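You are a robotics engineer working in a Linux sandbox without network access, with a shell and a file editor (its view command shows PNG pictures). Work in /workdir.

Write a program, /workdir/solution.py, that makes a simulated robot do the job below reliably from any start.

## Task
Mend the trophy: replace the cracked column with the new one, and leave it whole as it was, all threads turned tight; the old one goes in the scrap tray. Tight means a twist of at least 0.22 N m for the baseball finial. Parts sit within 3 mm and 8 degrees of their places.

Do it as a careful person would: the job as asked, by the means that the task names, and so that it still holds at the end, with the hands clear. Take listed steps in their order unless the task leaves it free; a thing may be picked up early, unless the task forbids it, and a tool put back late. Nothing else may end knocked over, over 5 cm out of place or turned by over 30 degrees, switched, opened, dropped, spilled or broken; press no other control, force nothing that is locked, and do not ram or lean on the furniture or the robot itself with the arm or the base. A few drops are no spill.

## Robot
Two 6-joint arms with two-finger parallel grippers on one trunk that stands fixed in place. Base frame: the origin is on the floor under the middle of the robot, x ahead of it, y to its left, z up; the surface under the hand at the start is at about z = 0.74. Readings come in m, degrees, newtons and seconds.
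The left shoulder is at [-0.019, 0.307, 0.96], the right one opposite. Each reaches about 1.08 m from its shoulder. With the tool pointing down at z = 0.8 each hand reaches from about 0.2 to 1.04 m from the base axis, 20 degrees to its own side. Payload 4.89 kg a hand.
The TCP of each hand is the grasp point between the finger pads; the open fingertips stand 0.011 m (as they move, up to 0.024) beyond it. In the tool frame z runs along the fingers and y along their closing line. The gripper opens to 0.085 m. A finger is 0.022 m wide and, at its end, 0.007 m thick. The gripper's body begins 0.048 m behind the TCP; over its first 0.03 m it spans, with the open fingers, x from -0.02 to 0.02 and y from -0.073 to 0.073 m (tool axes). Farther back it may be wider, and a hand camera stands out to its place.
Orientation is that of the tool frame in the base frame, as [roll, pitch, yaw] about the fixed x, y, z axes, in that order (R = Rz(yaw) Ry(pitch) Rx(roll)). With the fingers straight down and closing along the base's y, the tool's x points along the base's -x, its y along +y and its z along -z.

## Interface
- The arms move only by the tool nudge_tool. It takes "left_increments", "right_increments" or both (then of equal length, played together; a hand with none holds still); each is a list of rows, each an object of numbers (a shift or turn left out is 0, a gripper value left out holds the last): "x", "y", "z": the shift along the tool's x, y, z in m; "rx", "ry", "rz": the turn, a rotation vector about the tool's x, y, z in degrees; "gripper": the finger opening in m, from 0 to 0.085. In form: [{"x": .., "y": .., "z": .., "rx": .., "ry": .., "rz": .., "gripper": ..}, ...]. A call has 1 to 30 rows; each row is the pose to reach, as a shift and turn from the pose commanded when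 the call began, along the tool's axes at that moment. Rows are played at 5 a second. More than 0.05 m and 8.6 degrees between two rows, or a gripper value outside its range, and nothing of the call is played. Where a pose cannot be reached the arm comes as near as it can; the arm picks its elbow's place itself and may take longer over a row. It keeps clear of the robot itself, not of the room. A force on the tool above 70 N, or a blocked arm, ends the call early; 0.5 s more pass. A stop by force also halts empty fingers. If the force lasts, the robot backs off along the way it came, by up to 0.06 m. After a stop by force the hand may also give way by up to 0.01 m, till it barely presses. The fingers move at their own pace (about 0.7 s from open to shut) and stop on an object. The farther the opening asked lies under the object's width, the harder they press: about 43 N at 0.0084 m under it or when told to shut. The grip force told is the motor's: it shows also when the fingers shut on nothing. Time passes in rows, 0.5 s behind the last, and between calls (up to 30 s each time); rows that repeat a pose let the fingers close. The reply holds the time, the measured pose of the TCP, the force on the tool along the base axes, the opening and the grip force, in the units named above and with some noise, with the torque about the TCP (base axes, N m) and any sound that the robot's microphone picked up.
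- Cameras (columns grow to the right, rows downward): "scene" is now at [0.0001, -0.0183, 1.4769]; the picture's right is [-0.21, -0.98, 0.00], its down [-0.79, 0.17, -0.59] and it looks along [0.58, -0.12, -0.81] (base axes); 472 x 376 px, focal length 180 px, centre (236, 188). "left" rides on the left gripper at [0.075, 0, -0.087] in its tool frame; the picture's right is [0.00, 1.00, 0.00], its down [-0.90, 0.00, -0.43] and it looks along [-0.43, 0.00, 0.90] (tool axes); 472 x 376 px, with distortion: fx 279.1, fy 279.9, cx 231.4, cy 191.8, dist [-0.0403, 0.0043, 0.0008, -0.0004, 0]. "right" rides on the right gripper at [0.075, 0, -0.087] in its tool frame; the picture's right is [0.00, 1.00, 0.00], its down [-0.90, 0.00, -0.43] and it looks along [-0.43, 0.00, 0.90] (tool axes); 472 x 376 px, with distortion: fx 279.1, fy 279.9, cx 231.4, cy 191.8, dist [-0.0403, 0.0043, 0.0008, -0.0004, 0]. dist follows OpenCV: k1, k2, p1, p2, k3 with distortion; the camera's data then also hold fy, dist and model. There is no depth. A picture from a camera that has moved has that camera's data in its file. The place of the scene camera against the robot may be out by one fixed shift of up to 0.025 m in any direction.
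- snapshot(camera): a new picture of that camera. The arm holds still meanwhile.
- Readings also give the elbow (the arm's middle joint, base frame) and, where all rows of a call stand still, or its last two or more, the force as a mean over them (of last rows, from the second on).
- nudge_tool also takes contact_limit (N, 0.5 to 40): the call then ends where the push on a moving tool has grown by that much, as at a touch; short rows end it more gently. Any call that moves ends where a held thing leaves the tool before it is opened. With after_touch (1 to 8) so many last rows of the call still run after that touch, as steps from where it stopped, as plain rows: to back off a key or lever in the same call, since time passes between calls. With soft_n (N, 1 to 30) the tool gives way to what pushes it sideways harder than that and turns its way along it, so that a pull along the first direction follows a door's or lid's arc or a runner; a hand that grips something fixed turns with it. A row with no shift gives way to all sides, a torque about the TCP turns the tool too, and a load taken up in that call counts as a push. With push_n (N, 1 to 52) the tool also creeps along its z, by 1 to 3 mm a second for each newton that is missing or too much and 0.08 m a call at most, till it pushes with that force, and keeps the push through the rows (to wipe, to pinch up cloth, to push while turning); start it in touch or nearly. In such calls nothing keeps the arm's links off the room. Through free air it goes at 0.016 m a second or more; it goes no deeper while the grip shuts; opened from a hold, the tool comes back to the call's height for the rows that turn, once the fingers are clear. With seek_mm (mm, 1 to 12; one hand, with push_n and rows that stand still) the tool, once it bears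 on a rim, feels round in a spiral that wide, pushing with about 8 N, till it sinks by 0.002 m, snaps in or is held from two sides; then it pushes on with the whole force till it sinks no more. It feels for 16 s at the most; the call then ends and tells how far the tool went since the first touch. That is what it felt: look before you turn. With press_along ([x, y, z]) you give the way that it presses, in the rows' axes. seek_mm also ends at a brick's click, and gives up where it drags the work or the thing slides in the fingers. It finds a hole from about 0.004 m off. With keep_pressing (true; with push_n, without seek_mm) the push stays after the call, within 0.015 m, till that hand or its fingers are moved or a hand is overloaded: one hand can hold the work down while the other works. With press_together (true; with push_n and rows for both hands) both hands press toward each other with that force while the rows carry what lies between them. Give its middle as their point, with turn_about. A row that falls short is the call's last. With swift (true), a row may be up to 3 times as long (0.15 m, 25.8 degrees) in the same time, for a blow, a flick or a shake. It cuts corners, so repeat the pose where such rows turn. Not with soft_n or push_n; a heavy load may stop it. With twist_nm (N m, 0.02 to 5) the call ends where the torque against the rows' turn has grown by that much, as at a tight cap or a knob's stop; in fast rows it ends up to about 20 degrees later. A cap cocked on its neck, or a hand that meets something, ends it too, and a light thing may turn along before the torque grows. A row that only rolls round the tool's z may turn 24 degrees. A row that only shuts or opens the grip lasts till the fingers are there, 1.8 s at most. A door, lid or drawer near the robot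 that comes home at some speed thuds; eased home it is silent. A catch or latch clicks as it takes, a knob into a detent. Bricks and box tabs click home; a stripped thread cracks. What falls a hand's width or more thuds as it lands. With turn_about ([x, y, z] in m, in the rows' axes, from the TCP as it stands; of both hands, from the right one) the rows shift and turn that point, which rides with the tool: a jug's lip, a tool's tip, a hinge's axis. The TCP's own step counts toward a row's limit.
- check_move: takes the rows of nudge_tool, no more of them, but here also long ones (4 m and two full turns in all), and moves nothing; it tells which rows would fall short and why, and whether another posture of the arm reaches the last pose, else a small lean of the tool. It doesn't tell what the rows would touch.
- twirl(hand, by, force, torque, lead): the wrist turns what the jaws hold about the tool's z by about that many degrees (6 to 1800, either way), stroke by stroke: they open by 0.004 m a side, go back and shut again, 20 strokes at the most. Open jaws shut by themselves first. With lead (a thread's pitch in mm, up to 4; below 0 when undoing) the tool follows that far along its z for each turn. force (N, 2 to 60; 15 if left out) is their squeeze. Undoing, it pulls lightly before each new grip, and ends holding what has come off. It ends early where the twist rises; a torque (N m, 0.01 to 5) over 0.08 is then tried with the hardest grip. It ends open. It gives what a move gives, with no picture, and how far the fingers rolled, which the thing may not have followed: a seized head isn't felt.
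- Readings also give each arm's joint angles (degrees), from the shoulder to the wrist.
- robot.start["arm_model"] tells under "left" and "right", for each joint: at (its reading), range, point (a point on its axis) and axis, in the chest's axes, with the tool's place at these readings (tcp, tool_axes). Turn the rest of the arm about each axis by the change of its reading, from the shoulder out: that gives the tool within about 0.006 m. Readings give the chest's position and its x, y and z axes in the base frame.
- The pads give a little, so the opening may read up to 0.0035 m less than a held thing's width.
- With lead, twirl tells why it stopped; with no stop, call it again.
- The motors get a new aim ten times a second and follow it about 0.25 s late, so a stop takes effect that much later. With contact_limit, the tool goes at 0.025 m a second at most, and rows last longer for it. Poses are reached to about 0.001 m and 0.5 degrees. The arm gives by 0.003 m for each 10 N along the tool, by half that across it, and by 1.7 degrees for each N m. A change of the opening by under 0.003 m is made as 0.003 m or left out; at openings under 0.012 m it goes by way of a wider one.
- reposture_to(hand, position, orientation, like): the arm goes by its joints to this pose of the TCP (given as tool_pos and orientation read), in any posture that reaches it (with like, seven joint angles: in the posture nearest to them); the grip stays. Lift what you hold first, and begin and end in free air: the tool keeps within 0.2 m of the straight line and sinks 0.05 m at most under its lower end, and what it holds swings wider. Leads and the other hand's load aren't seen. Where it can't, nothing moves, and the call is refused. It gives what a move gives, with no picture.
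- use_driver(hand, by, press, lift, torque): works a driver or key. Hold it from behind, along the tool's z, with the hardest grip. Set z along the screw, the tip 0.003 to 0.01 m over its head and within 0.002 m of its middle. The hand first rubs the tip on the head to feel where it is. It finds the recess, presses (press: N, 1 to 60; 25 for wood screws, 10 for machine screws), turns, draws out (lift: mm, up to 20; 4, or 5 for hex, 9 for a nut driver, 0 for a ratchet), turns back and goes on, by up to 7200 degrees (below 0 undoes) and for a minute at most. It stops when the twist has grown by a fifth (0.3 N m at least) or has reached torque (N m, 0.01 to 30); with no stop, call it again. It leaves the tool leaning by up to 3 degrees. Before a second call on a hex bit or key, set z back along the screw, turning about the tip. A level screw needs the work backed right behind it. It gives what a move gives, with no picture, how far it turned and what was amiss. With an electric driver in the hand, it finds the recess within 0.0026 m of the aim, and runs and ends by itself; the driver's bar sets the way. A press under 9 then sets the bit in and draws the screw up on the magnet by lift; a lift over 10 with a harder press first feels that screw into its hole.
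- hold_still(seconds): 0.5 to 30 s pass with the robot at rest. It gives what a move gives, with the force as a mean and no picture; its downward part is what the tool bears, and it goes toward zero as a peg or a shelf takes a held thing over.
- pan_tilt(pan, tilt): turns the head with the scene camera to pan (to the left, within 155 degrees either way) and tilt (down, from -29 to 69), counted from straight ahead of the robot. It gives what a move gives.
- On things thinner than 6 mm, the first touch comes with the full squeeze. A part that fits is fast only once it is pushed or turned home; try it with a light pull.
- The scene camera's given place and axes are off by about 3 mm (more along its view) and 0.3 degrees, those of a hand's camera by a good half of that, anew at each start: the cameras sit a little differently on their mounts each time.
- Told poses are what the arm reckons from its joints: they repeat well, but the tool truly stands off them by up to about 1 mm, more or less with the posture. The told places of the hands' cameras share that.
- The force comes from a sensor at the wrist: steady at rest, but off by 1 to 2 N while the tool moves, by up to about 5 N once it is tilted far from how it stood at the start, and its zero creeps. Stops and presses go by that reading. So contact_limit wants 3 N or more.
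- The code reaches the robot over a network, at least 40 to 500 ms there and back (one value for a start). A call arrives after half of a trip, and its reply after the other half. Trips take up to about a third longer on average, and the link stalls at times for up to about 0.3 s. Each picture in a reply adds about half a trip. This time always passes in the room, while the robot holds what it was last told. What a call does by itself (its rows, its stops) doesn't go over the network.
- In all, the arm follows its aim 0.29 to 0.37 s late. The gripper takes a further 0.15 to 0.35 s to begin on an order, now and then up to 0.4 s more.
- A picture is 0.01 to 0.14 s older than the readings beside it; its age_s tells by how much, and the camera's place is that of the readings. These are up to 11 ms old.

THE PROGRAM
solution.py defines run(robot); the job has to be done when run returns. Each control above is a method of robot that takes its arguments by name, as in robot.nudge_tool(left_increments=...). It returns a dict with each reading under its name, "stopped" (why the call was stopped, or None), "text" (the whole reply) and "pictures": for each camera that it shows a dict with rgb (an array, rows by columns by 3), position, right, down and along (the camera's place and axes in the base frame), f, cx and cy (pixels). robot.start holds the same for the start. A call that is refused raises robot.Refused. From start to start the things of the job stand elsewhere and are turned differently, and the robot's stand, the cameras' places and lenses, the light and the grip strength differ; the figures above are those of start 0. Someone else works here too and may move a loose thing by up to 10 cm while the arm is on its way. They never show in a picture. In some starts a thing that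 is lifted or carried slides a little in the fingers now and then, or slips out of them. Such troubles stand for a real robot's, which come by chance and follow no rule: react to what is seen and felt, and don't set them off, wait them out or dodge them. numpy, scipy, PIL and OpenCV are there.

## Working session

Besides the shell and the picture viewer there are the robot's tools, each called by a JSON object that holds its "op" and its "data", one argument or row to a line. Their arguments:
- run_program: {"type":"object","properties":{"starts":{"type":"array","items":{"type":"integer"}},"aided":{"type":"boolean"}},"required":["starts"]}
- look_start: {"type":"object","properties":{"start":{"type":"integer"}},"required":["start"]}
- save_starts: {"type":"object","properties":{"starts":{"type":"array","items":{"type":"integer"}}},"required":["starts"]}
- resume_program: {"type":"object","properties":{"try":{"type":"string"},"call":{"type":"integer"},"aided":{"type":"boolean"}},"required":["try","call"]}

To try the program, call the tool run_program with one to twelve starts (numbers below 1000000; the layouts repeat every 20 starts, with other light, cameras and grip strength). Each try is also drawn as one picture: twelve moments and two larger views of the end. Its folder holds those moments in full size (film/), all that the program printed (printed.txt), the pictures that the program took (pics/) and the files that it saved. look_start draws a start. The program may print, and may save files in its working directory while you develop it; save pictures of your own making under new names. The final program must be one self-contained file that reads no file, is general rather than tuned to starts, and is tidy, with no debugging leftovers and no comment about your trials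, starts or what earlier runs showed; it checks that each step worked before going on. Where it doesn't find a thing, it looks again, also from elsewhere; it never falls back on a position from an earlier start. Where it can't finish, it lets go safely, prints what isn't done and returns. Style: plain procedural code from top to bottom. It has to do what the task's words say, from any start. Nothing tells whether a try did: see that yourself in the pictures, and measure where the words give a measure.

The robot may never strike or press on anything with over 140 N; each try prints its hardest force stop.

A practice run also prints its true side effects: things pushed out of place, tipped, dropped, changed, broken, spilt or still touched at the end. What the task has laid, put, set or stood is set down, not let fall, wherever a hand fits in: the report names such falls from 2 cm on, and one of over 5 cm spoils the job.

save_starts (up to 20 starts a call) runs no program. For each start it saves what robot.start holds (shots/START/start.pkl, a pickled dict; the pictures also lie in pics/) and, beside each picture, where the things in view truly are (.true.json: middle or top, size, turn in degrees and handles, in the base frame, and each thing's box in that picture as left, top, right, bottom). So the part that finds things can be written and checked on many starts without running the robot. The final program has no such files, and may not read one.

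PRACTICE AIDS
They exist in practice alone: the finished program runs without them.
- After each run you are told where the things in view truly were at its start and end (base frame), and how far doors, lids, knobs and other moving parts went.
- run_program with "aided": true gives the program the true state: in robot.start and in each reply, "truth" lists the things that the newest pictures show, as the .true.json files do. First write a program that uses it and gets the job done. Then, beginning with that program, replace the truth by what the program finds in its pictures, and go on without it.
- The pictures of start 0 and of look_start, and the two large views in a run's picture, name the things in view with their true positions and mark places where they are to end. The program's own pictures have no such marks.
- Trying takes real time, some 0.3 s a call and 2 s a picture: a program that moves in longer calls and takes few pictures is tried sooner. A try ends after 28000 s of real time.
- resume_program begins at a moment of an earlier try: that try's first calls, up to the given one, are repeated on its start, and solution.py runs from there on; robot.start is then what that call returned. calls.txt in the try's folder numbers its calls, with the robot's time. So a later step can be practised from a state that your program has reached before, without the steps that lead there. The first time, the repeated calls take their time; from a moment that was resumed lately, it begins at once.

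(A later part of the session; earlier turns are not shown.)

{"op": "run_program", "data": {
  "starts": [7,27,47,67,12,13,14,15,16,17,18,19],
  "aided": true
}}

```text
start 7: the program ran to its end; ended at 76 s after 55 calls; force stops 0; side effects: none; picture: runs/009_start7/film.png
truly, at the start (base frame, m): trophy base middle [0.35, -0.32, 0.849], turned -56.0 degrees; new column middle [0.475, -0.258, 0.775], turned 43.0 degrees; column ring middle [0.35, -0.32, 0.853], turned -56.0 degrees; marble disc middle [0.35, -0.32, 0.866], turned -56.0 degrees; cup riser middle [0.35, -0.32, 0.886], turned -56.0 degrees; trophy urn middle [0.35, -0.32, 0.923], turned -56.0 degrees; baseball finial middle [0.35, -0.32, 0.971], turned -56.0 degrees; cracked column middle [0.35, -0.32, 0.812], turned -56.0 degrees; scrap top [0.41, 0.09, 0.744], turned -90.0 degrees; scrap tray middle [0.41, 0.09, 0.755], turned -90.0 degrees
truly, at the end (base frame, m): trophy base middle [0.352, -0.325, 0.849], turned 29.0 degrees; new column middle [0.475, -0.258, 0.775], turned 43.0 degrees; column ring middle [0.352, -0.325, 0.853], turned 29.0 degrees; marble disc middle [0.352, -0.325, 0.866], turned 29.0 degrees; cup riser middle [0.352, -0.325, 0.886], turned 29.0 degrees; trophy urn middle [0.352, -0.325, 0.923], turned 29.0 degrees; baseball finial middle [0.352, -0.325, 0.971], turned 32.0 degrees; cracked column middle [0.352, -0.325, 0.812], turned 29.0 degrees; scrap top [0.41, 0.09, 0.744], turned -90.0 degrees

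start 27: the program ran to its end; ended at 83 s after 56 calls; force stops 0; side effects: none; picture: runs/009_start27/film.png
truly, at the start (base frame, m): trophy base middle [0.348, -0.324, 0.849], turned -52.0 degrees; new column middle [0.475, -0.258, 0.775], turned 43.0 degrees; column ring middle [0.348, -0.324, 0.853], turned -52.0 degrees; marble disc middle [0.348, -0.324, 0.866], turned -52.0 degrees; cup riser middle [0.348, -0.324, 0.886], turned -52.0 degrees; trophy urn middle [0.348, -0.324, 0.923], turned -52.0 degrees; baseball finial middle [0.348, -0.324, 0.971], turned -52.0 degrees; cracked column middle [0.348, -0.324, 0.812], turned -52.0 degrees; scrap top [0.41, 0.09, 0.744], turned -90.0 degrees; scrap tray middle [0.41, 0.09, 0.755], turned -90.0 degrees
truly, at the end (base frame, m): trophy base middle [0.348, -0.324, 0.849], turned 5.0 degrees; new column middle [0.475, -0.258, 0.775], turned 43.0 degrees; column ring middle [0.348, -0.324, 0.853], turned 5.0 degrees; marble disc middle [0.348, -0.324, 0.866], turned 5.0 degrees; cup riser middle [0.348, -0.324, 0.886], turned 5.0 degrees; trophy urn middle [0.348, -0.324, 0.923], turned 5.0 degrees; baseball finial middle [0.348, -0.324, 0.971], turned 7.0 degrees; cracked column middle [0.348, -0.324, 0.812], turned 5.0 degrees; scrap top [0.41, 0.09, 0.744], turned -90.0 degrees

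start 47: the program ran to its end; ended at 73 s after 55 calls; force stops 0; side effects: none; picture: runs/009_start47/film.png
truly, at the start (base frame, m): trophy base middle [0.35, -0.321, 0.849], turned -55.0 degrees; new column middle [0.475, -0.258, 0.775], turned 43.0 degrees; column ring middle [0.35, -0.321, 0.853], turned -55.0 degrees; marble disc middle [0.35, -0.321, 0.866], turned -55.0 degrees; cup riser middle [0.35, -0.321, 0.886], turned -55.0 degrees; trophy urn middle [0.349, -0.321, 0.923], turned -55.0 degrees; baseball finial middle [0.35, -0.321, 0.971], turned -55.0 degrees; cracked column middle [0.35, -0.321, 0.812], turned -55.0 degrees; scrap top [0.41, 0.09, 0.744], turned -90.0 degrees
truly, at the end (base frame, m): trophy base middle [0.349, -0.322, 0.849], turned 11.0 degrees; new column middle [0.475, -0.258, 0.775], turned 43.0 degrees; column ring middle [0.349, -0.322, 0.853], turned 11.0 degrees; marble disc middle [0.349, -0.322, 0.866], turned 11.0 degrees; cup riser middle [0.349, -0.322, 0.886], turned 11.0 degrees; trophy urn middle [0.349, -0.322, 0.923], turned 11.0 degrees; baseball finial middle [0.349, -0.322, 0.971], turned 14.0 degrees; cracked column middle [0.349, -0.322, 0.812], turned 11.0 degrees; scrap top [0.41, 0.09, 0.744], turned -90.0 degrees

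start 67: the program ran to its end; ended at 82 s after 56 calls; force stops 0; side effects: none; picture: runs/009_start67/film.png
truly, at the start (base frame, m): trophy base middle [0.35, -0.32, 0.849], turned -55.0 degrees; new column middle [0.475, -0.258, 0.775], turned 43.0 degrees; column ring middle [0.35, -0.32, 0.853], turned -55.0 degrees; marble disc middle [0.349, -0.32, 0.866], turned -55.0 degrees; cup riser middle [0.349, -0.32, 0.886], turned -55.0 degrees; trophy urn middle [0.349, -0.32, 0.923], turned -55.0 degrees; baseball finial middle [0.35, -0.32, 0.971], turned -55.0 degrees; cracked column middle [0.35, -0.32, 0.812], turned -55.0 degrees; scrap top [0.41, 0.09, 0.744], turned -90.0 degrees; scrap tray middle [0.41, 0.09, 0.755], turned -90.0 degrees
truly, at the end (base frame, m): trophy base middle [0.35, -0.319, 0.849], turned 0.0 degrees; new column middle [0.475, -0.258, 0.775], turned 43.0 degrees; column ring middle [0.35, -0.319, 0.853], turned 0.0 degrees; marble disc middle [0.35, -0.319, 0.866], turned 0.0 degrees; cup riser middle [0.349, -0.319, 0.886], turned 0.0 degrees; trophy urn middle [0.349, -0.319, 0.923], turned 0.0 degrees; baseball finial middle [0.35, -0.319, 0.971], turned 3.0 degrees; cracked column middle [0.35, -0.319, 0.812], turned 0.0 degrees; scrap top [0.41, 0.09, 0.744], turned -90.0 degrees

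start 12: the program ran to its end; ended at 35 s after 23 calls; force stops 0; side effects: none; picture: runs/009_start12/film.png
truly, at the start (base frame, m): trophy base middle [0.431, -0.166, 0.849], turned -86.0 degrees; new column middle [0.543, -0.146, 0.775], turned -153.0 degrees; column ring middle [0.431, -0.166, 0.853], turned -86.0 degrees; marble disc middle [0.431, -0.166, 0.866], turned -86.0 degrees; cup riser middle [0.431, -0.166, 0.886], turned -86.0 degrees; trophy urn middle [0.431, -0.166, 0.923], turned -86.0 degrees; baseball finial middle [0.431, -0.166, 0.971], turned -86.0 degrees; cracked column middle [0.431, -0.166, 0.812], turned -86.0 degrees; scrap top [0.467, 0.046, 0.744], turned -166.0 degrees; scrap tray middle [0.467, 0.046, 0.755], turned -166.0 degrees
truly, at the end (base frame, m): trophy base middle [0.431, -0.166, 0.849], turned -86.0 degrees; new column middle [0.543, -0.146, 0.775], turned -153.0 degrees; column ring middle [0.431, -0.166, 0.853], turned -86.0 degrees; marble disc middle [0.431, -0.166, 0.866], turned -86.0 degrees; cup riser middle [0.431, -0.166, 0.886], turned -86.0 degrees; trophy urn middle [0.431, -0.166, 0.923], turned -86.0 degrees; baseball finial middle [0.431, -0.166, 0.971], turned -71.0 degrees; cracked column middle [0.431, -0.166, 0.812], turned -86.0 degrees; scrap top [0.467, 0.046, 0.744], turned -166.0 degrees; scrap tray middle [0.467, 0.046, 0.755], turned -166.0 degrees; trophy leaflet middle [0.74, -0.132, 0.873], turned -73.0 degrees

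start 13: the program ran to its end; ended at 32 s after 24 calls; force stops 0; side effects: none; picture: runs/009_start13/film.png
truly, at the start (base frame, m): trophy base middle [0.399, -0.188, 0.849], turned -132.0 degrees; new column middle [0.383, -0.331, 0.775], turned -154.0 degrees; column ring middle [0.399, -0.188, 0.853], turned -132.0 degrees; marble disc middle [0.399, -0.188, 0.866], turned -132.0 degrees; cup riser middle [0.399, -0.188, 0.886], turned -132.0 degrees; trophy urn middle [0.399, -0.188, 0.923], turned -132.0 degrees; baseball finial middle [0.399, -0.188, 0.971], turned -132.0 degrees; cracked column middle [0.399, -0.188, 0.812], turned -132.0 degrees; scrap top [0.41, 0.19, 0.744], turned -90.0 degrees; trophy leaflet middle [0.66, -0.268, 0.873], turned -76.0 degrees
truly, at the end (base frame, m): trophy base middle [0.399, -0.188, 0.849], turned -132.0 degrees; new column middle [0.383, -0.331, 0.775], turned -154.0 degrees; column ring middle [0.399, -0.188, 0.853], turned -132.0 degrees; marble disc middle [0.399, -0.188, 0.866], turned -132.0 degrees; cup riser middle [0.399, -0.188, 0.886], turned -132.0 degrees; trophy urn middle [0.399, -0.188, 0.923], turned -132.0 degrees; baseball finial middle [0.399, -0.188, 0.971], turned -119.0 degrees; cracked column middle [0.399, -0.188, 0.812], turned -132.0 degrees; scrap top [0.41, 0.19, 0.744], turned -90.0 degrees; trophy leaflet middle [0.66, -0.268, 0.873], turned -76.0 degrees

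start 14: the program ran to its end; ended at 32 s after 23 calls; force stops 0; side effects: none; picture: runs/009_start14/film.png
truly, at the start (base frame, m): trophy base middle [0.52, -0.251, 0.849], turned -134.0 degrees; new column middle [0.472, -0.516, 0.775], turned -25.0 degrees; column ring middle [0.52, -0.251, 0.853], turned -134.0 degrees; marble disc middle [0.52, -0.251, 0.866], turned -134.0 degrees; cup riser middle [0.52, -0.251, 0.886], turned -134.0 degrees; trophy urn middle [0.52, -0.251, 0.923], turned -134.0 degrees; baseball finial middle [0.52, -0.251, 0.971], turned -134.0 degrees; cracked column middle [0.52, -0.251, 0.812], turned -134.0 degrees; scrap top [0.46, 0.14, 0.744], turned -90.0 degrees
truly, at the end (base frame, m): trophy base middle [0.52, -0.251, 0.849], turned -134.0 degrees; new column middle [0.472, -0.516, 0.775], turned -25.0 degrees; column ring middle [0.52, -0.251, 0.853], turned -134.0 degrees; marble disc middle [0.52, -0.251, 0.866], turned -134.0 degrees; cup riser middle [0.52, -0.251, 0.886], turned -134.0 degrees; trophy urn middle [0.52, -0.251, 0.923], turned -134.0 degrees; baseball finial middle [0.52, -0.251, 0.971], turned -119.0 degrees; cracked column middle [0.52, -0.251, 0.812], turned -134.0 degrees; scrap top [0.46, 0.14, 0.744], turned -90.0 degrees; trophy leaflet middle [0.767, -0.218, 0.873], turned -105.0 degrees

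start 15: the program ran to its end; ended at 36 s after 23 calls; force stops 0; side effects: none; picture: runs/009_start15/film.png
truly, at the start (base frame, m): trophy base middle [0.605, -0.171, 0.849], turned -110.0 degrees; new column middle [0.473, -0.172, 0.775], turned -80.0 degrees; column ring middle [0.605, -0.171, 0.853], turned -110.0 degrees; marble disc middle [0.605, -0.171, 0.866], turned -110.0 degrees; cup riser middle [0.605, -0.171, 0.886], turned -110.0 degrees; trophy urn middle [0.605, -0.171, 0.923], turned -110.0 degrees; baseball finial middle [0.605, -0.171, 0.971], turned -110.0 degrees; cracked column middle [0.605, -0.171, 0.812], turned -110.0 degrees; scrap top [0.46, 0.14, 0.744], turned -90.0 degrees
truly, at the end (base frame, m): trophy base middle [0.605, -0.171, 0.849], turned -110.0 degrees; new column middle [0.473, -0.172, 0.775], turned -80.0 degrees; column ring middle [0.605, -0.171, 0.853], turned -110.0 degrees; marble disc middle [0.605, -0.171, 0.866], turned -110.0 degrees; cup riser middle [0.605, -0.171, 0.886], turned -110.0 degrees; trophy urn middle [0.605, -0.171, 0.923], turned -110.0 degrees; baseball finial middle [0.605, -0.171, 0.971], turned -94.0 degrees; cracked column middle [0.605, -0.171, 0.812], turned -110.0 degrees; scrap top [0.46, 0.14, 0.744], turned -90.0 degrees; trophy leaflet middle [0.841, -0.3, 0.873], turned -87.0 degrees; scrap tray middle [0.46, 0.14, 0.755], turned -90.0 degrees

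start 16: the program ran to its end; ended at 36 s after 25 calls; force stops 0; side effects: none; picture: runs/009_start16/film.png
truly, at the start (base frame, m): trophy base middle [0.528, -0.223, 0.849], turned -115.0 degrees; new column middle [0.389, -0.073, 0.775], turned 6.0 degrees; column ring middle [0.528, -0.223, 0.853], turned -115.0 degrees; marble disc middle [0.528, -0.223, 0.866], turned -115.0 degrees; cup riser middle [0.528, -0.223, 0.886], turned -115.0 degrees; trophy urn middle [0.528, -0.223, 0.923], turned -115.0 degrees; baseball finial middle [0.528, -0.223, 0.971], turned -115.0 degrees; cracked column middle [0.528, -0.223, 0.812], turned -115.0 degrees; scrap top [0.41, 0.19, 0.744], turned -90.0 degrees
truly, at the end (base frame, m): trophy base middle [0.529, -0.223, 0.849], turned -115.0 degrees; new column middle [0.389, -0.073, 0.775], turned 6.0 degrees; column ring middle [0.529, -0.223, 0.853], turned -115.0 degrees; marble disc middle [0.529, -0.223, 0.866], turned -115.0 degrees; cup riser middle [0.529, -0.223, 0.886], turned -115.0 degrees; trophy urn middle [0.529, -0.223, 0.923], turned -115.0 degrees; baseball finial middle [0.529, -0.223, 0.971], turned -99.0 degrees; cracked column middle [0.529, -0.223, 0.812], turned -115.0 degrees; scrap top [0.41, 0.19, 0.744], turned -90.0 degrees; trophy leaflet middle [0.761, -0.15, 0.873], turned -101.0 degrees

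start 17: the program ran to its end; ended at 35 s after 23 calls; force stops 0; side effects: none; picture: runs/009_start17/film.png
truly, at the start (base frame, m): trophy base middle [0.552, -0.211, 0.849], turned -127.0 degrees; new column middle [0.41, -0.066, 0.775], turned -139.0 degrees; column ring middle [0.552, -0.211, 0.853], turned -127.0 degrees; marble disc middle [0.552, -0.211, 0.866], turned -127.0 degrees; cup riser middle [0.552, -0.211, 0.886], turned -127.0 degrees; trophy urn middle [0.552, -0.211, 0.923], turned -127.0 degrees; baseball finial middle [0.552, -0.211, 0.971], turned -127.0 degrees; cracked column middle [0.552, -0.211, 0.812], turned -127.0 degrees; scrap top [0.41, 0.19, 0.744], turned -90.0 degrees
truly, at the end (base frame, m): trophy base middle [0.552, -0.211, 0.849], turned -127.0 degrees; new column middle [0.41, -0.066, 0.775], turned -139.0 degrees; column ring middle [0.552, -0.211, 0.853], turned -127.0 degrees; marble disc middle [0.552, -0.211, 0.866], turned -127.0 degrees; cup riser middle [0.552, -0.211, 0.886], turned -127.0 degrees; trophy urn middle [0.552, -0.211, 0.923], turned -127.0 degrees; baseball finial middle [0.552, -0.211, 0.971], turned -111.0 degrees; cracked column middle [0.552, -0.211, 0.812], turned -127.0 degrees; scrap top [0.41, 0.19, 0.744], turned -90.0 degrees; trophy leaflet middle [0.778, -0.04, 0.873], turned -94.0 degrees

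start 18: the program ran to its end; ended at 33 s after 23 calls; force stops 0; side effects: none; picture: runs/009_start18/film.png
truly, at the start (base frame, m): trophy base middle [0.56, -0.208, 0.849], turned -76.0 degrees; new column middle [0.518, -0.348, 0.775], turned -22.0 degrees; column ring middle [0.56, -0.208, 0.853], turned -76.0 degrees; marble disc middle [0.56, -0.208, 0.866], turned -76.0 degrees; cup riser middle [0.56, -0.208, 0.886], turned -76.0 degrees; trophy urn middle [0.56, -0.208, 0.923], turned -76.0 degrees; baseball finial middle [0.56, -0.208, 0.971], turned -76.0 degrees; cracked column middle [0.56, -0.208, 0.812], turned -76.0 degrees; scrap top [0.46, 0.14, 0.744], turned -90.0 degrees; scrap tray middle [0.46, 0.14, 0.755], turned -90.0 degrees
truly, at the end (base frame, m): trophy base middle [0.56, -0.208, 0.849], turned -75.0 degrees; new column middle [0.518, -0.348, 0.775], turned -22.0 degrees; column ring middle [0.56, -0.208, 0.853], turned -75.0 degrees; marble disc middle [0.56, -0.208, 0.866], turned -75.0 degrees; cup riser middle [0.56, -0.208, 0.886], turned -75.0 degrees; trophy urn middle [0.56, -0.208, 0.923], turned -75.0 degrees; baseball finial middle [0.56, -0.208, 0.971], turned -60.0 degrees; cracked column middle [0.56, -0.208, 0.812], turned -75.0 degrees; scrap top [0.46, 0.14, 0.744], turned -90.0 degrees; trophy leaflet middle [0.811, -0.166, 0.873], turned -75.0 degrees

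start 19: the program ran to its end; ended at 38 s after 24 calls; force stops 0; side effects: none; picture: runs/009_start19/film.png
truly, at the start (base frame, m): trophy base middle [0.476, -0.239, 0.849], turned -86.0 degrees; new column middle [0.433, -0.485, 0.775], turned -95.0 degrees; column ring middle [0.476, -0.239, 0.853], turned -86.0 degrees; marble disc middle [0.476, -0.239, 0.866], turned -86.0 degrees; cup riser middle [0.476, -0.239, 0.886], turned -86.0 degrees; trophy urn middle [0.476, -0.239, 0.923], turned -86.0 degrees; baseball finial middle [0.476, -0.239, 0.971], turned -86.0 degrees; cracked column middle [0.476, -0.239, 0.812], turned -86.0 degrees; scrap top [0.51, 0.14, 0.744], turned -90.0 degrees; scrap tray middle [0.51, 0.14, 0.755], turned -90.0 degrees
truly, at the end (base frame, m): trophy base middle [0.476, -0.239, 0.849], turned -86.0 degrees; new column middle [0.433, -0.485, 0.775], turned -95.0 degrees; column ring middle [0.476, -0.239, 0.853], turned -86.0 degrees; marble disc middle [0.476, -0.239, 0.866], turned -86.0 degrees; cup riser middle [0.476, -0.239, 0.886], turned -85.0 degrees; trophy urn middle [0.476, -0.239, 0.923], turned -85.0 degrees; baseball finial middle [0.476, -0.239, 0.971], turned -70.0 degrees; cracked column middle [0.476, -0.239, 0.812], turned -86.0 degrees; scrap top [0.51, 0.14, 0.744], turned -90.0 degrees
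```

```bash
cd /workdir; ls; ls runs | tail -40; wc -l src/*; cat src/10_head.py src/20_kin.py
```

```text
__pycache__
build.sh
explore1.py
explore2.py
explore3.py
explore4.py
explore5.py
kin0.py
lg.sh
lib0.py
mock.py
mont.py
my
pics
runs
shots
solution.py
src
start0
t_kin.py
t_scene.py
tq.py
vis0.py
002_start0
003_start0
004_start1
004_start2
004_start3
004_start4
005_start3
006_start3
007_start0
007_start1
007_start10
007_start11
007_start2
007_start3
007_start4
007_start5
007_start6
007_start7
007_start8
007_start9
008_start0
008_start10
008_start3
008_start4
008_start6
008_start7
009_start12
009_start13
009_start14
009_start15
009_start16
009_start17
009_start18
009_start19
009_start27
009_start47
009_start67
009_start7
   31 src/10_head.py
  127 src/20_kin.py
  182 src/30_move.py
  149 src/40_see.py
   46 src/50_aided.py
  281 src/60_job.py
   62 src/70_exp.py
   33 src/90_dev.py
  911 total
import numpy as np
import cv2
from types import SimpleNamespace
from scipy.spatial.transform import Rotation

TABLE = 0.74
UP = np.array([0.0, 0.0, 1.0])
ROD_TOP = 0.219
BASE = np.array([0.13, 0.09, 0.032])
TRAY = np.array([0.14, 0.17, 0.03])
LEAFLET = np.array([0.42, 0.193, 0.265])
PITCH = 0.00125
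LEAN = 35.0

def part(height, width, seat, hold, lean):
    return SimpleNamespace(height=height, width=width, seat=seat, hold=hold, lean=lean)

PARTS = {
    "cracked column": part(0.070, 0.042, 0.037, 0.035, LEAN),
    "new column": part(0.070, 0.042, 0.037, 0.035, LEAN),
    "column ring": part(0.012, 0.050, 0.107, 0.002, LEAN),
    "marble disc": part(0.014, 0.058, 0.119, 0.002, LEAN),
    "cup riser": part(0.026, 0.040, 0.133, 0.002, LEAN),
    "trophy urn": part(0.048, 0.057, 0.159, 0.021, 0.0),
    "baseball finial": part(0.048, 0.035, 0.207, 0.011, 0.0),
}
ORDER = list(PARTS)[1:]
S = SimpleNamespace()

class Trouble(Exception):
    pass


# ---------------------------------------------------------------- geometry of the arm

def wrap(angle, period=360.0):
    return (angle + period / 2) % period - period / 2


def flat(heading):
    a = np.radians(heading)
    return np.stack([np.cos(a), np.sin(a), 0 * a], -1)


def unit(v):
    return v / np.maximum(np.linalg.norm(v, axis=-1, keepdims=True), 1e-9)


def tool_axes(heading, lean):
    """Tool frame whose fingers point down, leaning toward the heading; the camera is behind."""
    ahead, a = flat(heading), np.radians(lean)[..., None]
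    z = ahead * np.sin(a) - UP * np.cos(a)
    x = -ahead * np.cos(a) - UP * np.sin(a)
    return np.stack([x, np.cross(z, x), z], -1)


def frame(pose):
    """A pose is (x, y, z, heading, lean). Gives its position and axes."""
    pose = np.asarray(pose, float)
    return pose[..., :3], tool_axes(pose[..., 3], pose[..., 4])


def finger_reach(width):
    """How far the fingertips stand beyond the TCP at an opening."""
    return np.sqrt(0.0571 ** 2 - (width / 2 - 0.0049) ** 2) - 0.032


def measure_arm(start):
    model = start["arm_model"]["right"]
    p = np.array(model["point"]) + start["chest position"]
    n = np.array(model["axis"][1])
    def span(i, j):
        return np.linalg.norm(np.cross(p[i] - p[j], n))
    return SimpleNamespace(base=p[0], upper=span(3, 1), fore=span(4, 3), side=(p[5] - p[0]) @ n,
                           wrist=abs((p[6] - p[5]) @ model["axis"][5]),
                           tool=abs((np.array(model["tcp"]) + start["chest position"] - p[5]) @ model["axis"][6]))


def arm_at(poses):
    """For each pose: room left to the arm's own limits (m), the wrist's roll, and points of the arm."""
    arm = S.arm
    p, axes = frame(poses)
    hand = p - arm.tool * axes[..., 2]
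    out = hand - arm.base
    radius = np.maximum(np.hypot(out[..., 0], out[..., 1]), arm.side + 1e-6)
    swing = np.degrees(np.arctan2(out[..., 1], out[..., 0]) - np.arcsin(arm.side / radius))
    ahead, side = flat(swing), flat(swing + 90)
    link = unit(np.cross(axes[..., 2], side))
    roll = np.degrees(np.arctan2(-(link * axes[..., 1]).sum(-1), -(link * axes[..., 0]).sum(-1)))
    wrist = hand - arm.wrist * link - arm.side * side
    reach = np.linalg.norm(wrist - arm.base, axis=-1)
    forward = ((wrist - arm.base) * ahead).sum(-1)
    rise = np.arctan2(wrist[..., 2] - arm.base[2], forward)
    rise = rise + np.arccos(np.clip((arm.upper ** 2 + reach ** 2 - arm.fore ** 2) / (2 * arm.upper * reach), -1, 1))
    elbow = arm.base + arm.upper * (ahead * np.cos(rise)[..., None] + UP * np.sin(rise)[..., None])
    shoulder = arm.base + arm.side * side
    camera = p + axes @ np.array([0.08, 0.0, -0.1])
    room = np.min([reach - 0.195, arm.upper + arm.fore - 0.04 - reach, forward - 0.14,
                   np.linalg.norm(hand - shoulder, axis=-1) - 0.24,
                   np.linalg.norm(camera - shoulder, axis=-1) - 0.25], axis=0)
    points = np.stack([hand, hand - arm.wrist * link, wrist, wrist + 0.25 * (elbow - wrist)], -2)
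    return room, -roll, points


def hand_spheres(opening):
    """Spheres (x, y, z, radius) in the tool frame that cover the gripper and its camera."""
    tip, half = finger_reach(opening), opening / 2
    side = [(0, half + 0.004, tip - 0.008, 0.012), (0, half + 0.006, tip - 0.026, 0.014),
            (0, half + 0.010, tip - 0.050, 0.020), (0, half / 2 + 0.032, -0.070, 0.022)]
    middle = [(0, 0, -0.07, 0.028), (0, 0, -0.11, 0.04), (0, 0, -0.15, 0.045), (0, 0, -0.195, 0.05),
              (0.08, 0, -0.098, 0.028), (0.045, 0, -0.12, 0.025)]
    return np.array(side + [(x, -y, z, r) for x, y, z, r in side] + middle)


def box_distance(points, place, size):
    """Distance to a box that stands on the table at (x, y, yaw)."""
    d = points - [place[0], place[1], TABLE]
    local = np.stack([d @ flat(place[2]), d @ flat(place[2] + 90), d[..., 2] - size[2] / 2], -1)
    gap = np.abs(local) - np.asarray(size) / 2
    return np.linalg.norm(np.maximum(gap, 0), axis=-1) + np.minimum(gap.max(-1), 0)


def post_distance(points, xy, radius, height):
    across = np.hypot(points[..., 0] - xy[0], points[..., 1] - xy[1]) - radius
    above = points[..., 2] - TABLE - height
    return np.hypot(np.maximum(across, 0), np.maximum(above, 0)) + np.minimum(np.maximum(across, above), 0)


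def thing_distance(points, ignore=()):
    """Distance from points to the nearest known thing on the table."""
    gaps = [np.full(points.shape[:-1], 1.0)]
    if S.leaflet is not None:
        slope = unit(UP - 1.9 * flat(S.leaflet[2] + 90))
        foot = np.append(S.leaflet[:2], TABLE) - LEAFLET[1] / 2 * flat(S.leaflet[2] + 90)
        gaps.append(np.maximum(box_distance(points, S.leaflet, LEAFLET), (points - foot) @ slope))
    if S.tray is not None and "tray" not in ignore:
        gaps.append(box_distance(points, S.tray, TRAY))
    if S.trophy is not None and "trophy" not in ignore:
        gaps += [box_distance(points, S.trophy, BASE), post_distance(points, S.trophy, 0.004, ROD_TOP)]
        for name in S.stack:
            radius = 0.046 if name == "trophy urn" else PARTS[name].width / 2
            gaps.append(post_distance(points, S.trophy, radius, PARTS[name].seat + PARTS[name].height))
    for name, place in S.loose.items():
        if name not in ignore:
            radius = 0.046 if name == "trophy urn" else PARTS[name].width / 2
            gaps.append(post_distance(points, place, radius, PARTS[name].height))
    return np.min(gaps, axis=0)


def clearance(poses, opening, ignore=(), load=None):
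    """For each pose: the least gap between the arm (with its load) and the things on the table."""
    p, axes = frame(poses)
    spheres = hand_spheres(opening)
    if load is not None:
        spheres = np.vstack([spheres, load])
    points = p[..., None, :] + np.einsum("...ij,kj->...ki", axes, spheres[:, :3])
    gap = (thing_distance(points, ignore) - spheres[:, 3]).min(-1)
    return np.minimum(gap, (thing_distance(arm_at(poses)[2]) - 0.068).min(-1))
```

```bash
cd /workdir; cat src/30_move.py src/40_see.py
```

```text
# ---------------------------------------------------------------- moving

def told_pose(hand="right"):
    reply = S.reply
    turn = Rotation.from_euler("xyz", reply[hand + "_orientation"], degrees=True)
    return np.array(reply[hand + "_tool_pos"], float), turn.as_matrix()


def pose_of(position, axes):
    heading = np.degrees(np.arctan2(-axes[0, 1], axes[1, 1]))
    lean = np.degrees(np.arctan2(axes[:, 2] @ flat(heading), -axes[2, 2]))
    return np.array([*position, heading, lean])


def row(shift=(0, 0, 0), turn=(0, 0, 0), opening=None):
    values = dict(zip(("x", "y", "z", "rx", "ry", "rz"), map(float, [*shift, *turn])))
    if opening is not None:
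        values["gripper"] = float(opening)
    return values


def play(rows, **options):
    """Plays rows with the right hand and keeps track of its commanded pose. Gives the stop, if any."""
    position, axes = S.aim
    S.reply = S.robot.nudge_tool(right_increments=rows, **options)
    shift = axes @ [rows[-1][k] for k in ("x", "y", "z")]
    turn = Rotation.from_rotvec([rows[-1][k] for k in ("rx", "ry", "rz")], degrees=True)
    told, told_axes = told_pose()
    if S.reply["stopped"] and turn.magnitude() < 1e-3 and np.linalg.norm(shift) > 1e-3:
        S.aim = position + unit(shift) * ((told - position) @ unit(shift)), axes
    elif S.reply["stopped"]:
        S.aim = told, told_axes
    else:
        S.aim = position + shift, axes @ turn.as_matrix()
    LOG_PLAY(rows, options)
    return S.reply["stopped"]


def follow(poses, opening=None, **options):
    """Goes through poses, one a row."""
    for first in range(0, len(poses), 30):
        position, axes = S.aim
        rows = [row(axes.T @ (p - position), Rotation.from_matrix(axes.T @ a).as_rotvec(degrees=True), opening)
                for p, a in zip(*frame(poses[first:first + 30]))]
        if play(rows, **options):
            return S.reply["stopped"]
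    return None


def shift_by(shift, step=0.04, opening=None, **options):
    """A straight move along the base's axes."""
    local = S.aim[1].T @ shift
    count = int(np.clip(np.ceil(np.linalg.norm(local) / step), 1, 30))
    return play([row(local * (i + 1) / count, opening=opening) for i in range(count)], **options)


def set_opening(opening):
    play([row(opening=opening)])


def trim(position):
    """Takes out what the arm missed of a position."""
    miss = position - told_pose()[0]
    if np.linalg.norm(miss) > 0.0005:
        shift_by(miss)


def leg(a, b):
    """Poses from a to b, in steps that fit a row; the heading turns the way that the wrist allows."""
    a, b = np.array(a, float), np.array(b, float)
    roll = arm_at(np.array([a, b]))[1]
    swing = [np.degrees(np.arctan2(*(p[1::-1] - S.arm.base[1::-1]))) for p in (a, b)]
    turn = swing[1] - swing[0] - (roll[1] - roll[0])
    b[3] = a[3] + turn + wrap(b[3] - a[3] - turn)
    count = int(np.ceil(max(np.linalg.norm(b[:3] - a[:3]) / 0.045, np.hypot(*(b[3:] - a[3:])) / 8.0, 1e-6)))
    return a + np.outer(np.arange(1, count + 1) / count, b - a)


def route(goal, opening, load=None):
    """The quickest clear way to a pose: straight, or up, across and down."""
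    here, goal = pose_of(*S.aim), np.array(goal, float)
    ends = clearance(np.array([here, goal]), opening, load=load)
    best, best_score = None, -np.inf
    top = max(here[2], goal[2])
    outward = unit((here[:3] + goal[:3]) / 2 * [1, 1, 0] - S.arm.base * [1, 1, 0])
    for height in (None, top, top + 0.05, top + 0.1, top + 0.18, top + 0.26):
        for bulge in (0.0, 0.08, 0.16):
            corners = [here, goal]
            if height is not None:
                corners[1:1] = [np.r_[p[:2], height, p[3:]] for p in corners if height > p[2] + 0.005]
            if bulge:
                k = int(height is not None and height > here[2] + 0.005)
                across = leg(corners[k], corners[k + 1])
                corners.insert(k + 1, across[(len(across) - 1) // 2] + np.r_[bulge * outward, 0, 0])
            legs = [leg(a, b) for a, b in zip(corners, corners[1:])]
            path = np.vstack([np.vstack([part, part[-1:]]) for part in legs])[:-1]
            room, roll, _ = arm_at(path)
            gone = np.linalg.norm(path[:, :3] - here[:3], axis=1)
            left = np.linalg.norm(path[:, :3] - goal[:3], axis=1)
            wanted = np.minimum(0.035, np.minimum(ends[0] - 0.002 + 0.3 * gone, ends[1] - 0.002 + 0.3 * left))
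            lack = min((clearance(path, opening, load=load) - wanted).min(), room.min() + 0.012, 0)
            score = 5000 * lack - len(path) - 1000 * (np.abs(np.diff(roll)) > 90).any()
            if score > best_score:
                best, best_score = path, score
        if best_score > -len(best) - 1e-6:
            break
    LOG("route", len(best), round(best_score, 1))
    return best


def travel(goal, opening=None):
    """Goes to a pose through free air."""
    width = S.reply["right_gripper_width"] if opening is None else max(opening, S.reply["right_gripper_width"])
    load = None if S.held is None else load_spheres(S.held)
    stop = follow(route(goal, width, load), opening)
    if not stop:
        told, told_axes = told_pose()
        drift = Rotation.from_matrix(S.aim[1].T @ told_axes).as_rotvec()
        S.aim = S.aim[0] + 0.4 * (told - S.aim[0]), S.aim[1] @ Rotation.from_rotvec(0.4 * drift).as_matrix()
    return stop


def grip_pose(name, foot, heading):
    """The pose in which the hand holds a part that stands with its foot at a point."""
    part = PARTS[name]
    a, tip = np.radians(part.lean), finger_reach(part.width - 0.003)
    below = tip * np.cos(a) + 0.011 * np.sin(a)
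    ahead = tip * np.sin(a) - 0.011 * np.cos(a) + 0.003 if part.lean else 0.0
    heading = np.asarray(heading, float)
    position = foot - ahead * flat(heading) + (part.hold + below) * UP
    return np.concatenate([position, heading[..., None], np.full(heading.shape + (1,), part.lean)], -1)


def load_spheres(name):
    """Spheres in the tool frame that cover a held part."""
    part = PARTS[name]
    position, axes = frame(grip_pose(name, np.zeros(3), 0.0))
    points = [circle(radius, height, 8) for radius in (0.004, part.width / 2 - 0.004)
              for height in (0.006, part.height - 0.006)]
    if name == "trophy urn":
        points.append(circle(0.04, 0.025, 2))
    points = (np.vstack(points) - position) @ axes
    return np.column_stack([points, np.full(len(points), 0.006)])


def wide(name):
    return min(PARTS[name].width + 0.026, 0.085)


def best_heading(name, foot, rise, ignore, headings=None):
    """The heading from which the hand best gets at a part's place, with its clearance."""
    headings = np.arange(0.0, 360.0, 10.0) if headings is None else np.asarray(headings, float)
    poses = grip_pose(name, foot, headings) + np.linspace(0, rise, 4)[:, None, None] * [0, 0, 1, 0, 0]
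    room, roll, _ = arm_at(poses)
    room, roll = room.min(0), roll[0]
    gap = clearance(poses, wide(name), ignore).min(0)
    cost = (3000 * np.maximum(0.04 - gap, 0) + 30000 * np.maximum(0.01 - gap, 0) + 1000 * np.maximum(0.03 - room, 0)
            + 1e5 * np.maximum(-room, 0) + 1e4 * (np.abs(roll) > 165) + 0.1 * np.abs(roll)
            + 0.1 * np.abs(roll - S.reply["right_joint angles"][6]))
    best = cost.argmin()
    return headings[best], min(gap[best], room[best] + 0.03)


def parking_place(name):
    """A free place on the table for a part, near the trophy and easy to reach."""
    spots = S.free
    gap = thing_distance(spots + 0.01 * UP)
    distance = np.linalg.norm(spots[:, :2] - S.trophy[:2], axis=1)
    reach = np.linalg.norm(spots[:, :2] - S.arm.base[:2], axis=1)
    cost = distance + 6 * np.maximum(0.12 - gap, 0) + 2 * np.maximum(np.abs(reach - 0.56) - 0.1, 0)
    best, best_gap = None, 0.005
    for spot in spots[np.argsort(np.where(gap > 0.06, cost, np.inf))[:min(60, (gap > 0.06).sum())]]:
        heading, gap = best_heading(name, spot, 0.08, (name,))
        if gap > best_gap:
            best, best_gap = (spot, heading), gap
        if gap > 0.035:
            break
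    if best is None:
        raise Trouble("there is no free place on the table for the " + name)
    return best


# ---------------------------------------------------------------- pictures

def project(view, points):
    """Pixels at which points of the base frame show."""
    local = (points - view.position) @ view.axes
    xy = local[..., :2] / np.maximum(local[..., 2:], 1e-3)
    x, y = xy[..., 0], xy[..., 1]
    k1, k2, p1, p2, k3 = view.dist
    r2 = np.minimum(x * x + y * y, 3.0)
    gain = 1 + r2 * (k1 + r2 * (k2 + r2 * k3))
    bent = [x * gain + 2 * p1 * x * y + p2 * (r2 + 2 * x * x), y * gain + p1 * (r2 + 2 * y * y) + 2 * p2 * x * y]
    return np.stack(bent, -1) * view.focal + view.centre


def sample(image, pixels, outside=0.0):
    shape = pixels.shape[:-1]
    count = int(np.prod(shape))
    at = np.zeros((-(-count // 512) * 512, 2), np.float32)
    at[:count] = np.clip(pixels.reshape(-1, 2), -9, 9999)
    values = cv2.remap(image, at.reshape(-1, 512, 2), None, cv2.INTER_LINEAR,
                       borderMode=cv2.BORDER_CONSTANT, borderValue=(outside,) * 4)
    return values.reshape((-1,) + image.shape[2:])[:count].reshape(shape + image.shape[2:])


def ramp(values, low, high):
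    return np.clip((values - low) / (high - low), 0, 1).astype(np.float32)


def table_grid(step, xs=(0.15, 1.05), ys=(-0.95, 0.65)):
    x, y = np.meshgrid(np.arange(*xs, step), np.arange(*ys, step), indexing="ij")
    return np.stack([x, y, np.full_like(x, TABLE)], -1)


def make_view(picture):
    """A picture with its camera and with maps of the colours, judged against the table's colour."""
    view = SimpleNamespace(
        rgb=picture["rgb"].astype(np.float32), position=np.array(picture["position"], float),
        axes=np.array([picture["right"], picture["down"], picture["along"]], float).T,
        focal=np.array([picture["f"], picture.get("fy", picture["f"])]),
        centre=np.array([picture["cx"], picture["cy"]]), dist=np.array(picture.get("dist", np.zeros(5)), float))
    log = np.log(cv2.GaussianBlur(view.rgb, (0, 0), 0.7) + 8)
    tones = np.stack([log[..., 0] - log[..., 2], log[..., 0] - log[..., 1], log.mean(-1)], -1)
    top = table_grid(0.015, (0.3, 0.8), (-0.65, 0.4)) if S.free is None else S.free
    seen = sample(tones, project(view, top), np.nan).reshape(-1, 3)
    seen = seen[seen[:, 2] > 4.2]
    view.table = np.median(seen if len(seen) > 20 else tones[tones[..., 2] > 4.2], axis=0)
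    warm, rosy, light = np.moveaxis(tones - view.table, -1, 0)
    red = ramp(rosy - 0.5 * warm, 0.15, 0.35) * ramp(warm, 0.3, 0.6)
    view.warm = warm
    view.maps = {
        "red": red,
        "gold": ramp(warm, 0.2, 0.5) * (1 - red),
        "blue": ramp(-warm, 0.35, 0.7),
        "white": ramp(-warm, 0.03, 0.15) * ramp(warm, -0.55, -0.35) * ramp(light, -0.8, -0.5),
        "table": ramp(-np.abs(warm), -0.16, -0.10) * ramp(-np.abs(rosy), -0.10, -0.06) * ramp(light, -0.7, -0.5)}
    return view


def match(view, template, xs, ys, yaws):
    """The place (x, y, yaw) where a template of coloured points fits best, and how well."""
    x, y = np.meshgrid(xs, ys, indexing="ij")
    origins = np.stack([x, y, np.full_like(x, TABLE)], -1).reshape(-1, 1, 3)
    best = None, -np.inf
    for yaw in yaws:
        turn = np.array([flat(yaw), flat(yaw + 90), UP])
        score = sum(weight * sample(view.maps[colour], project(view, origins + points @ turn)).mean(-1)
                    for colour, weight, points in template)
        if score.max() > best[1]:
            best = np.append(origins[score.argmax(), 0, :2], yaw), score.max()
    return best


def match_near(view, template, place, radius, turn):
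    steps = np.linspace(-1, 1, 9)
    return match(view, template, place[0] + radius * steps, place[1] + radius * steps,
                 place[2] + turn * steps if turn else place[2:])


def circle(radius, height, count=10):
    return radius * flat(np.arange(count) * 360.0 / count) + height * UP


def rectangle(length, width, height, count=5):
    t = np.linspace(-1, 1, count)
    sides = [(t, 0 * t + s) for s in (-1, 1)] + [(0 * t + s, t) for s in (-1, 1)]
    return np.vstack([np.stack([u * length / 2, v * width / 2, 0 * t + height], -1) for u, v in sides])


def find_leaflet(view):
    def rim(margin):
        low = [(u, margin) for u in np.linspace(-0.19, 0.19, 11)]
        sides = [(s * (LEAFLET[0] / 2 - margin), v) for s in (-1, 1) for v in np.linspace(0.02, 0.12, 4)]
        u, v = np.array(low + sides).T
        return np.stack([u, -LEAFLET[1] / 2 + 0.59 * v, 0.81 * v], -1)
    def template(margin):
        return [("white", 1, rim(margin)), ("table", 0.5, rim(-margin)), ("white", -0.5, rim(-margin))]
    place, _ = match(view, template(0.025), np.arange(0.45, 1.05, 0.02), np.arange(-0.7, 0.5, 0.025),
                     np.arange(-135, -44, 9))
    place, _ = match_near(view, template(0.012), place, 0.03, 9)
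    place, score = match_near(view, template(0.006), place, 0.012, 4)
    return place if score > 0.6 else None


def find_tray(view):
    def template(margin):
        inner, outer = [rectangle(*(TRAY[:2] + 2 * m), 0.02) for m in (-margin, margin)]
        return [("red", 1, inner), ("red", -1, outer)]
    grid = table_grid(0.02)
    redness = cv2.blur(sample(view.maps["red"], project(view, grid + 0.02 * UP)), (6, 6))
    middle = grid.reshape(-1, 3)[redness.argmax()]
    place, _ = match_near(view, template(0.02), [middle[0], middle[1], 0.0], 0.04, 80)
    place, _ = match_near(view, template(0.01), place, 0.016, 16)
    place, score = match_near(view, template(0.006), place, 0.006, 6)
    return place if score > 0.5 else None


def find_trophy(view):
    upper = np.vstack([circle(0.012, h, 4) for h in (0.18, 0.195, 0.215, 0.238)])
    slab = np.vstack([circle(0.035, BASE[2], 6), circle(0.045, BASE[2], 6)])
    template = [("gold", 1, upper), ("white", 0.7, slab), ("blue", 0.3, circle(0.01, 0.07, 4)),
                ("gold", -0.5, circle(0.06, 0.235, 8))]
    place, _ = match(view, template, np.arange(0.25, 0.9, 0.012), np.arange(-0.7, 0.5, 0.012), [0.0])
    def outline(margin):
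        inner, outer = [rectangle(*(BASE[:2] + 2 * m), 0.025, 7) for m in (-margin, margin)]
        return template + [("white", 1.5, inner), ("white", -1.5, outer)]
    place, _ = match_near(view, outline(0.012), place, 0.016, 80)
    place, _ = match_near(view, outline(0.008), place, 0.008, 16)
    return place if match_near(view, template, place, 0.0, 0)[1] > 0.9 else None


def find_free_table(view):
    """Points of the table's top that are seen bare, well inside its edges and near what stands on it."""
    grid = table_grid(0.01)
    bare = (sample(view.maps["table"], project(view, grid)) > 0.5).astype(np.uint8)
    bare = cv2.morphologyEx(bare, cv2.MORPH_OPEN, np.ones((5, 5), np.uint8))
    count, labels, stats, _ = cv2.connectedComponentsWithStats(bare, connectivity=4)
    if count < 2:
        return None
    top = (labels == 1 + stats[1:, cv2.CC_STAT_AREA].argmax()).astype(np.uint8)
    inside = cv2.distanceTransform(top, cv2.DIST_L2, 3) > 6
    known = [S.trophy, S.tray, *S.loose.values()]
    if S.leaflet is not None:
        known += [S.leaflet + side * LEAFLET[0] / 2 * flat(S.leaflet[2]) for side in (-1, 1)]
    known = np.array(known)
    inside &= ((grid[..., 0] < known[:, 0].max() + 0.05) & (grid[..., 1] > known[:, 1].min() - 0.1)
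               & (grid[..., 1] < known[:, 1].max() + 0.05))
    return grid[::2, ::2][inside[::2, ::2]]
```

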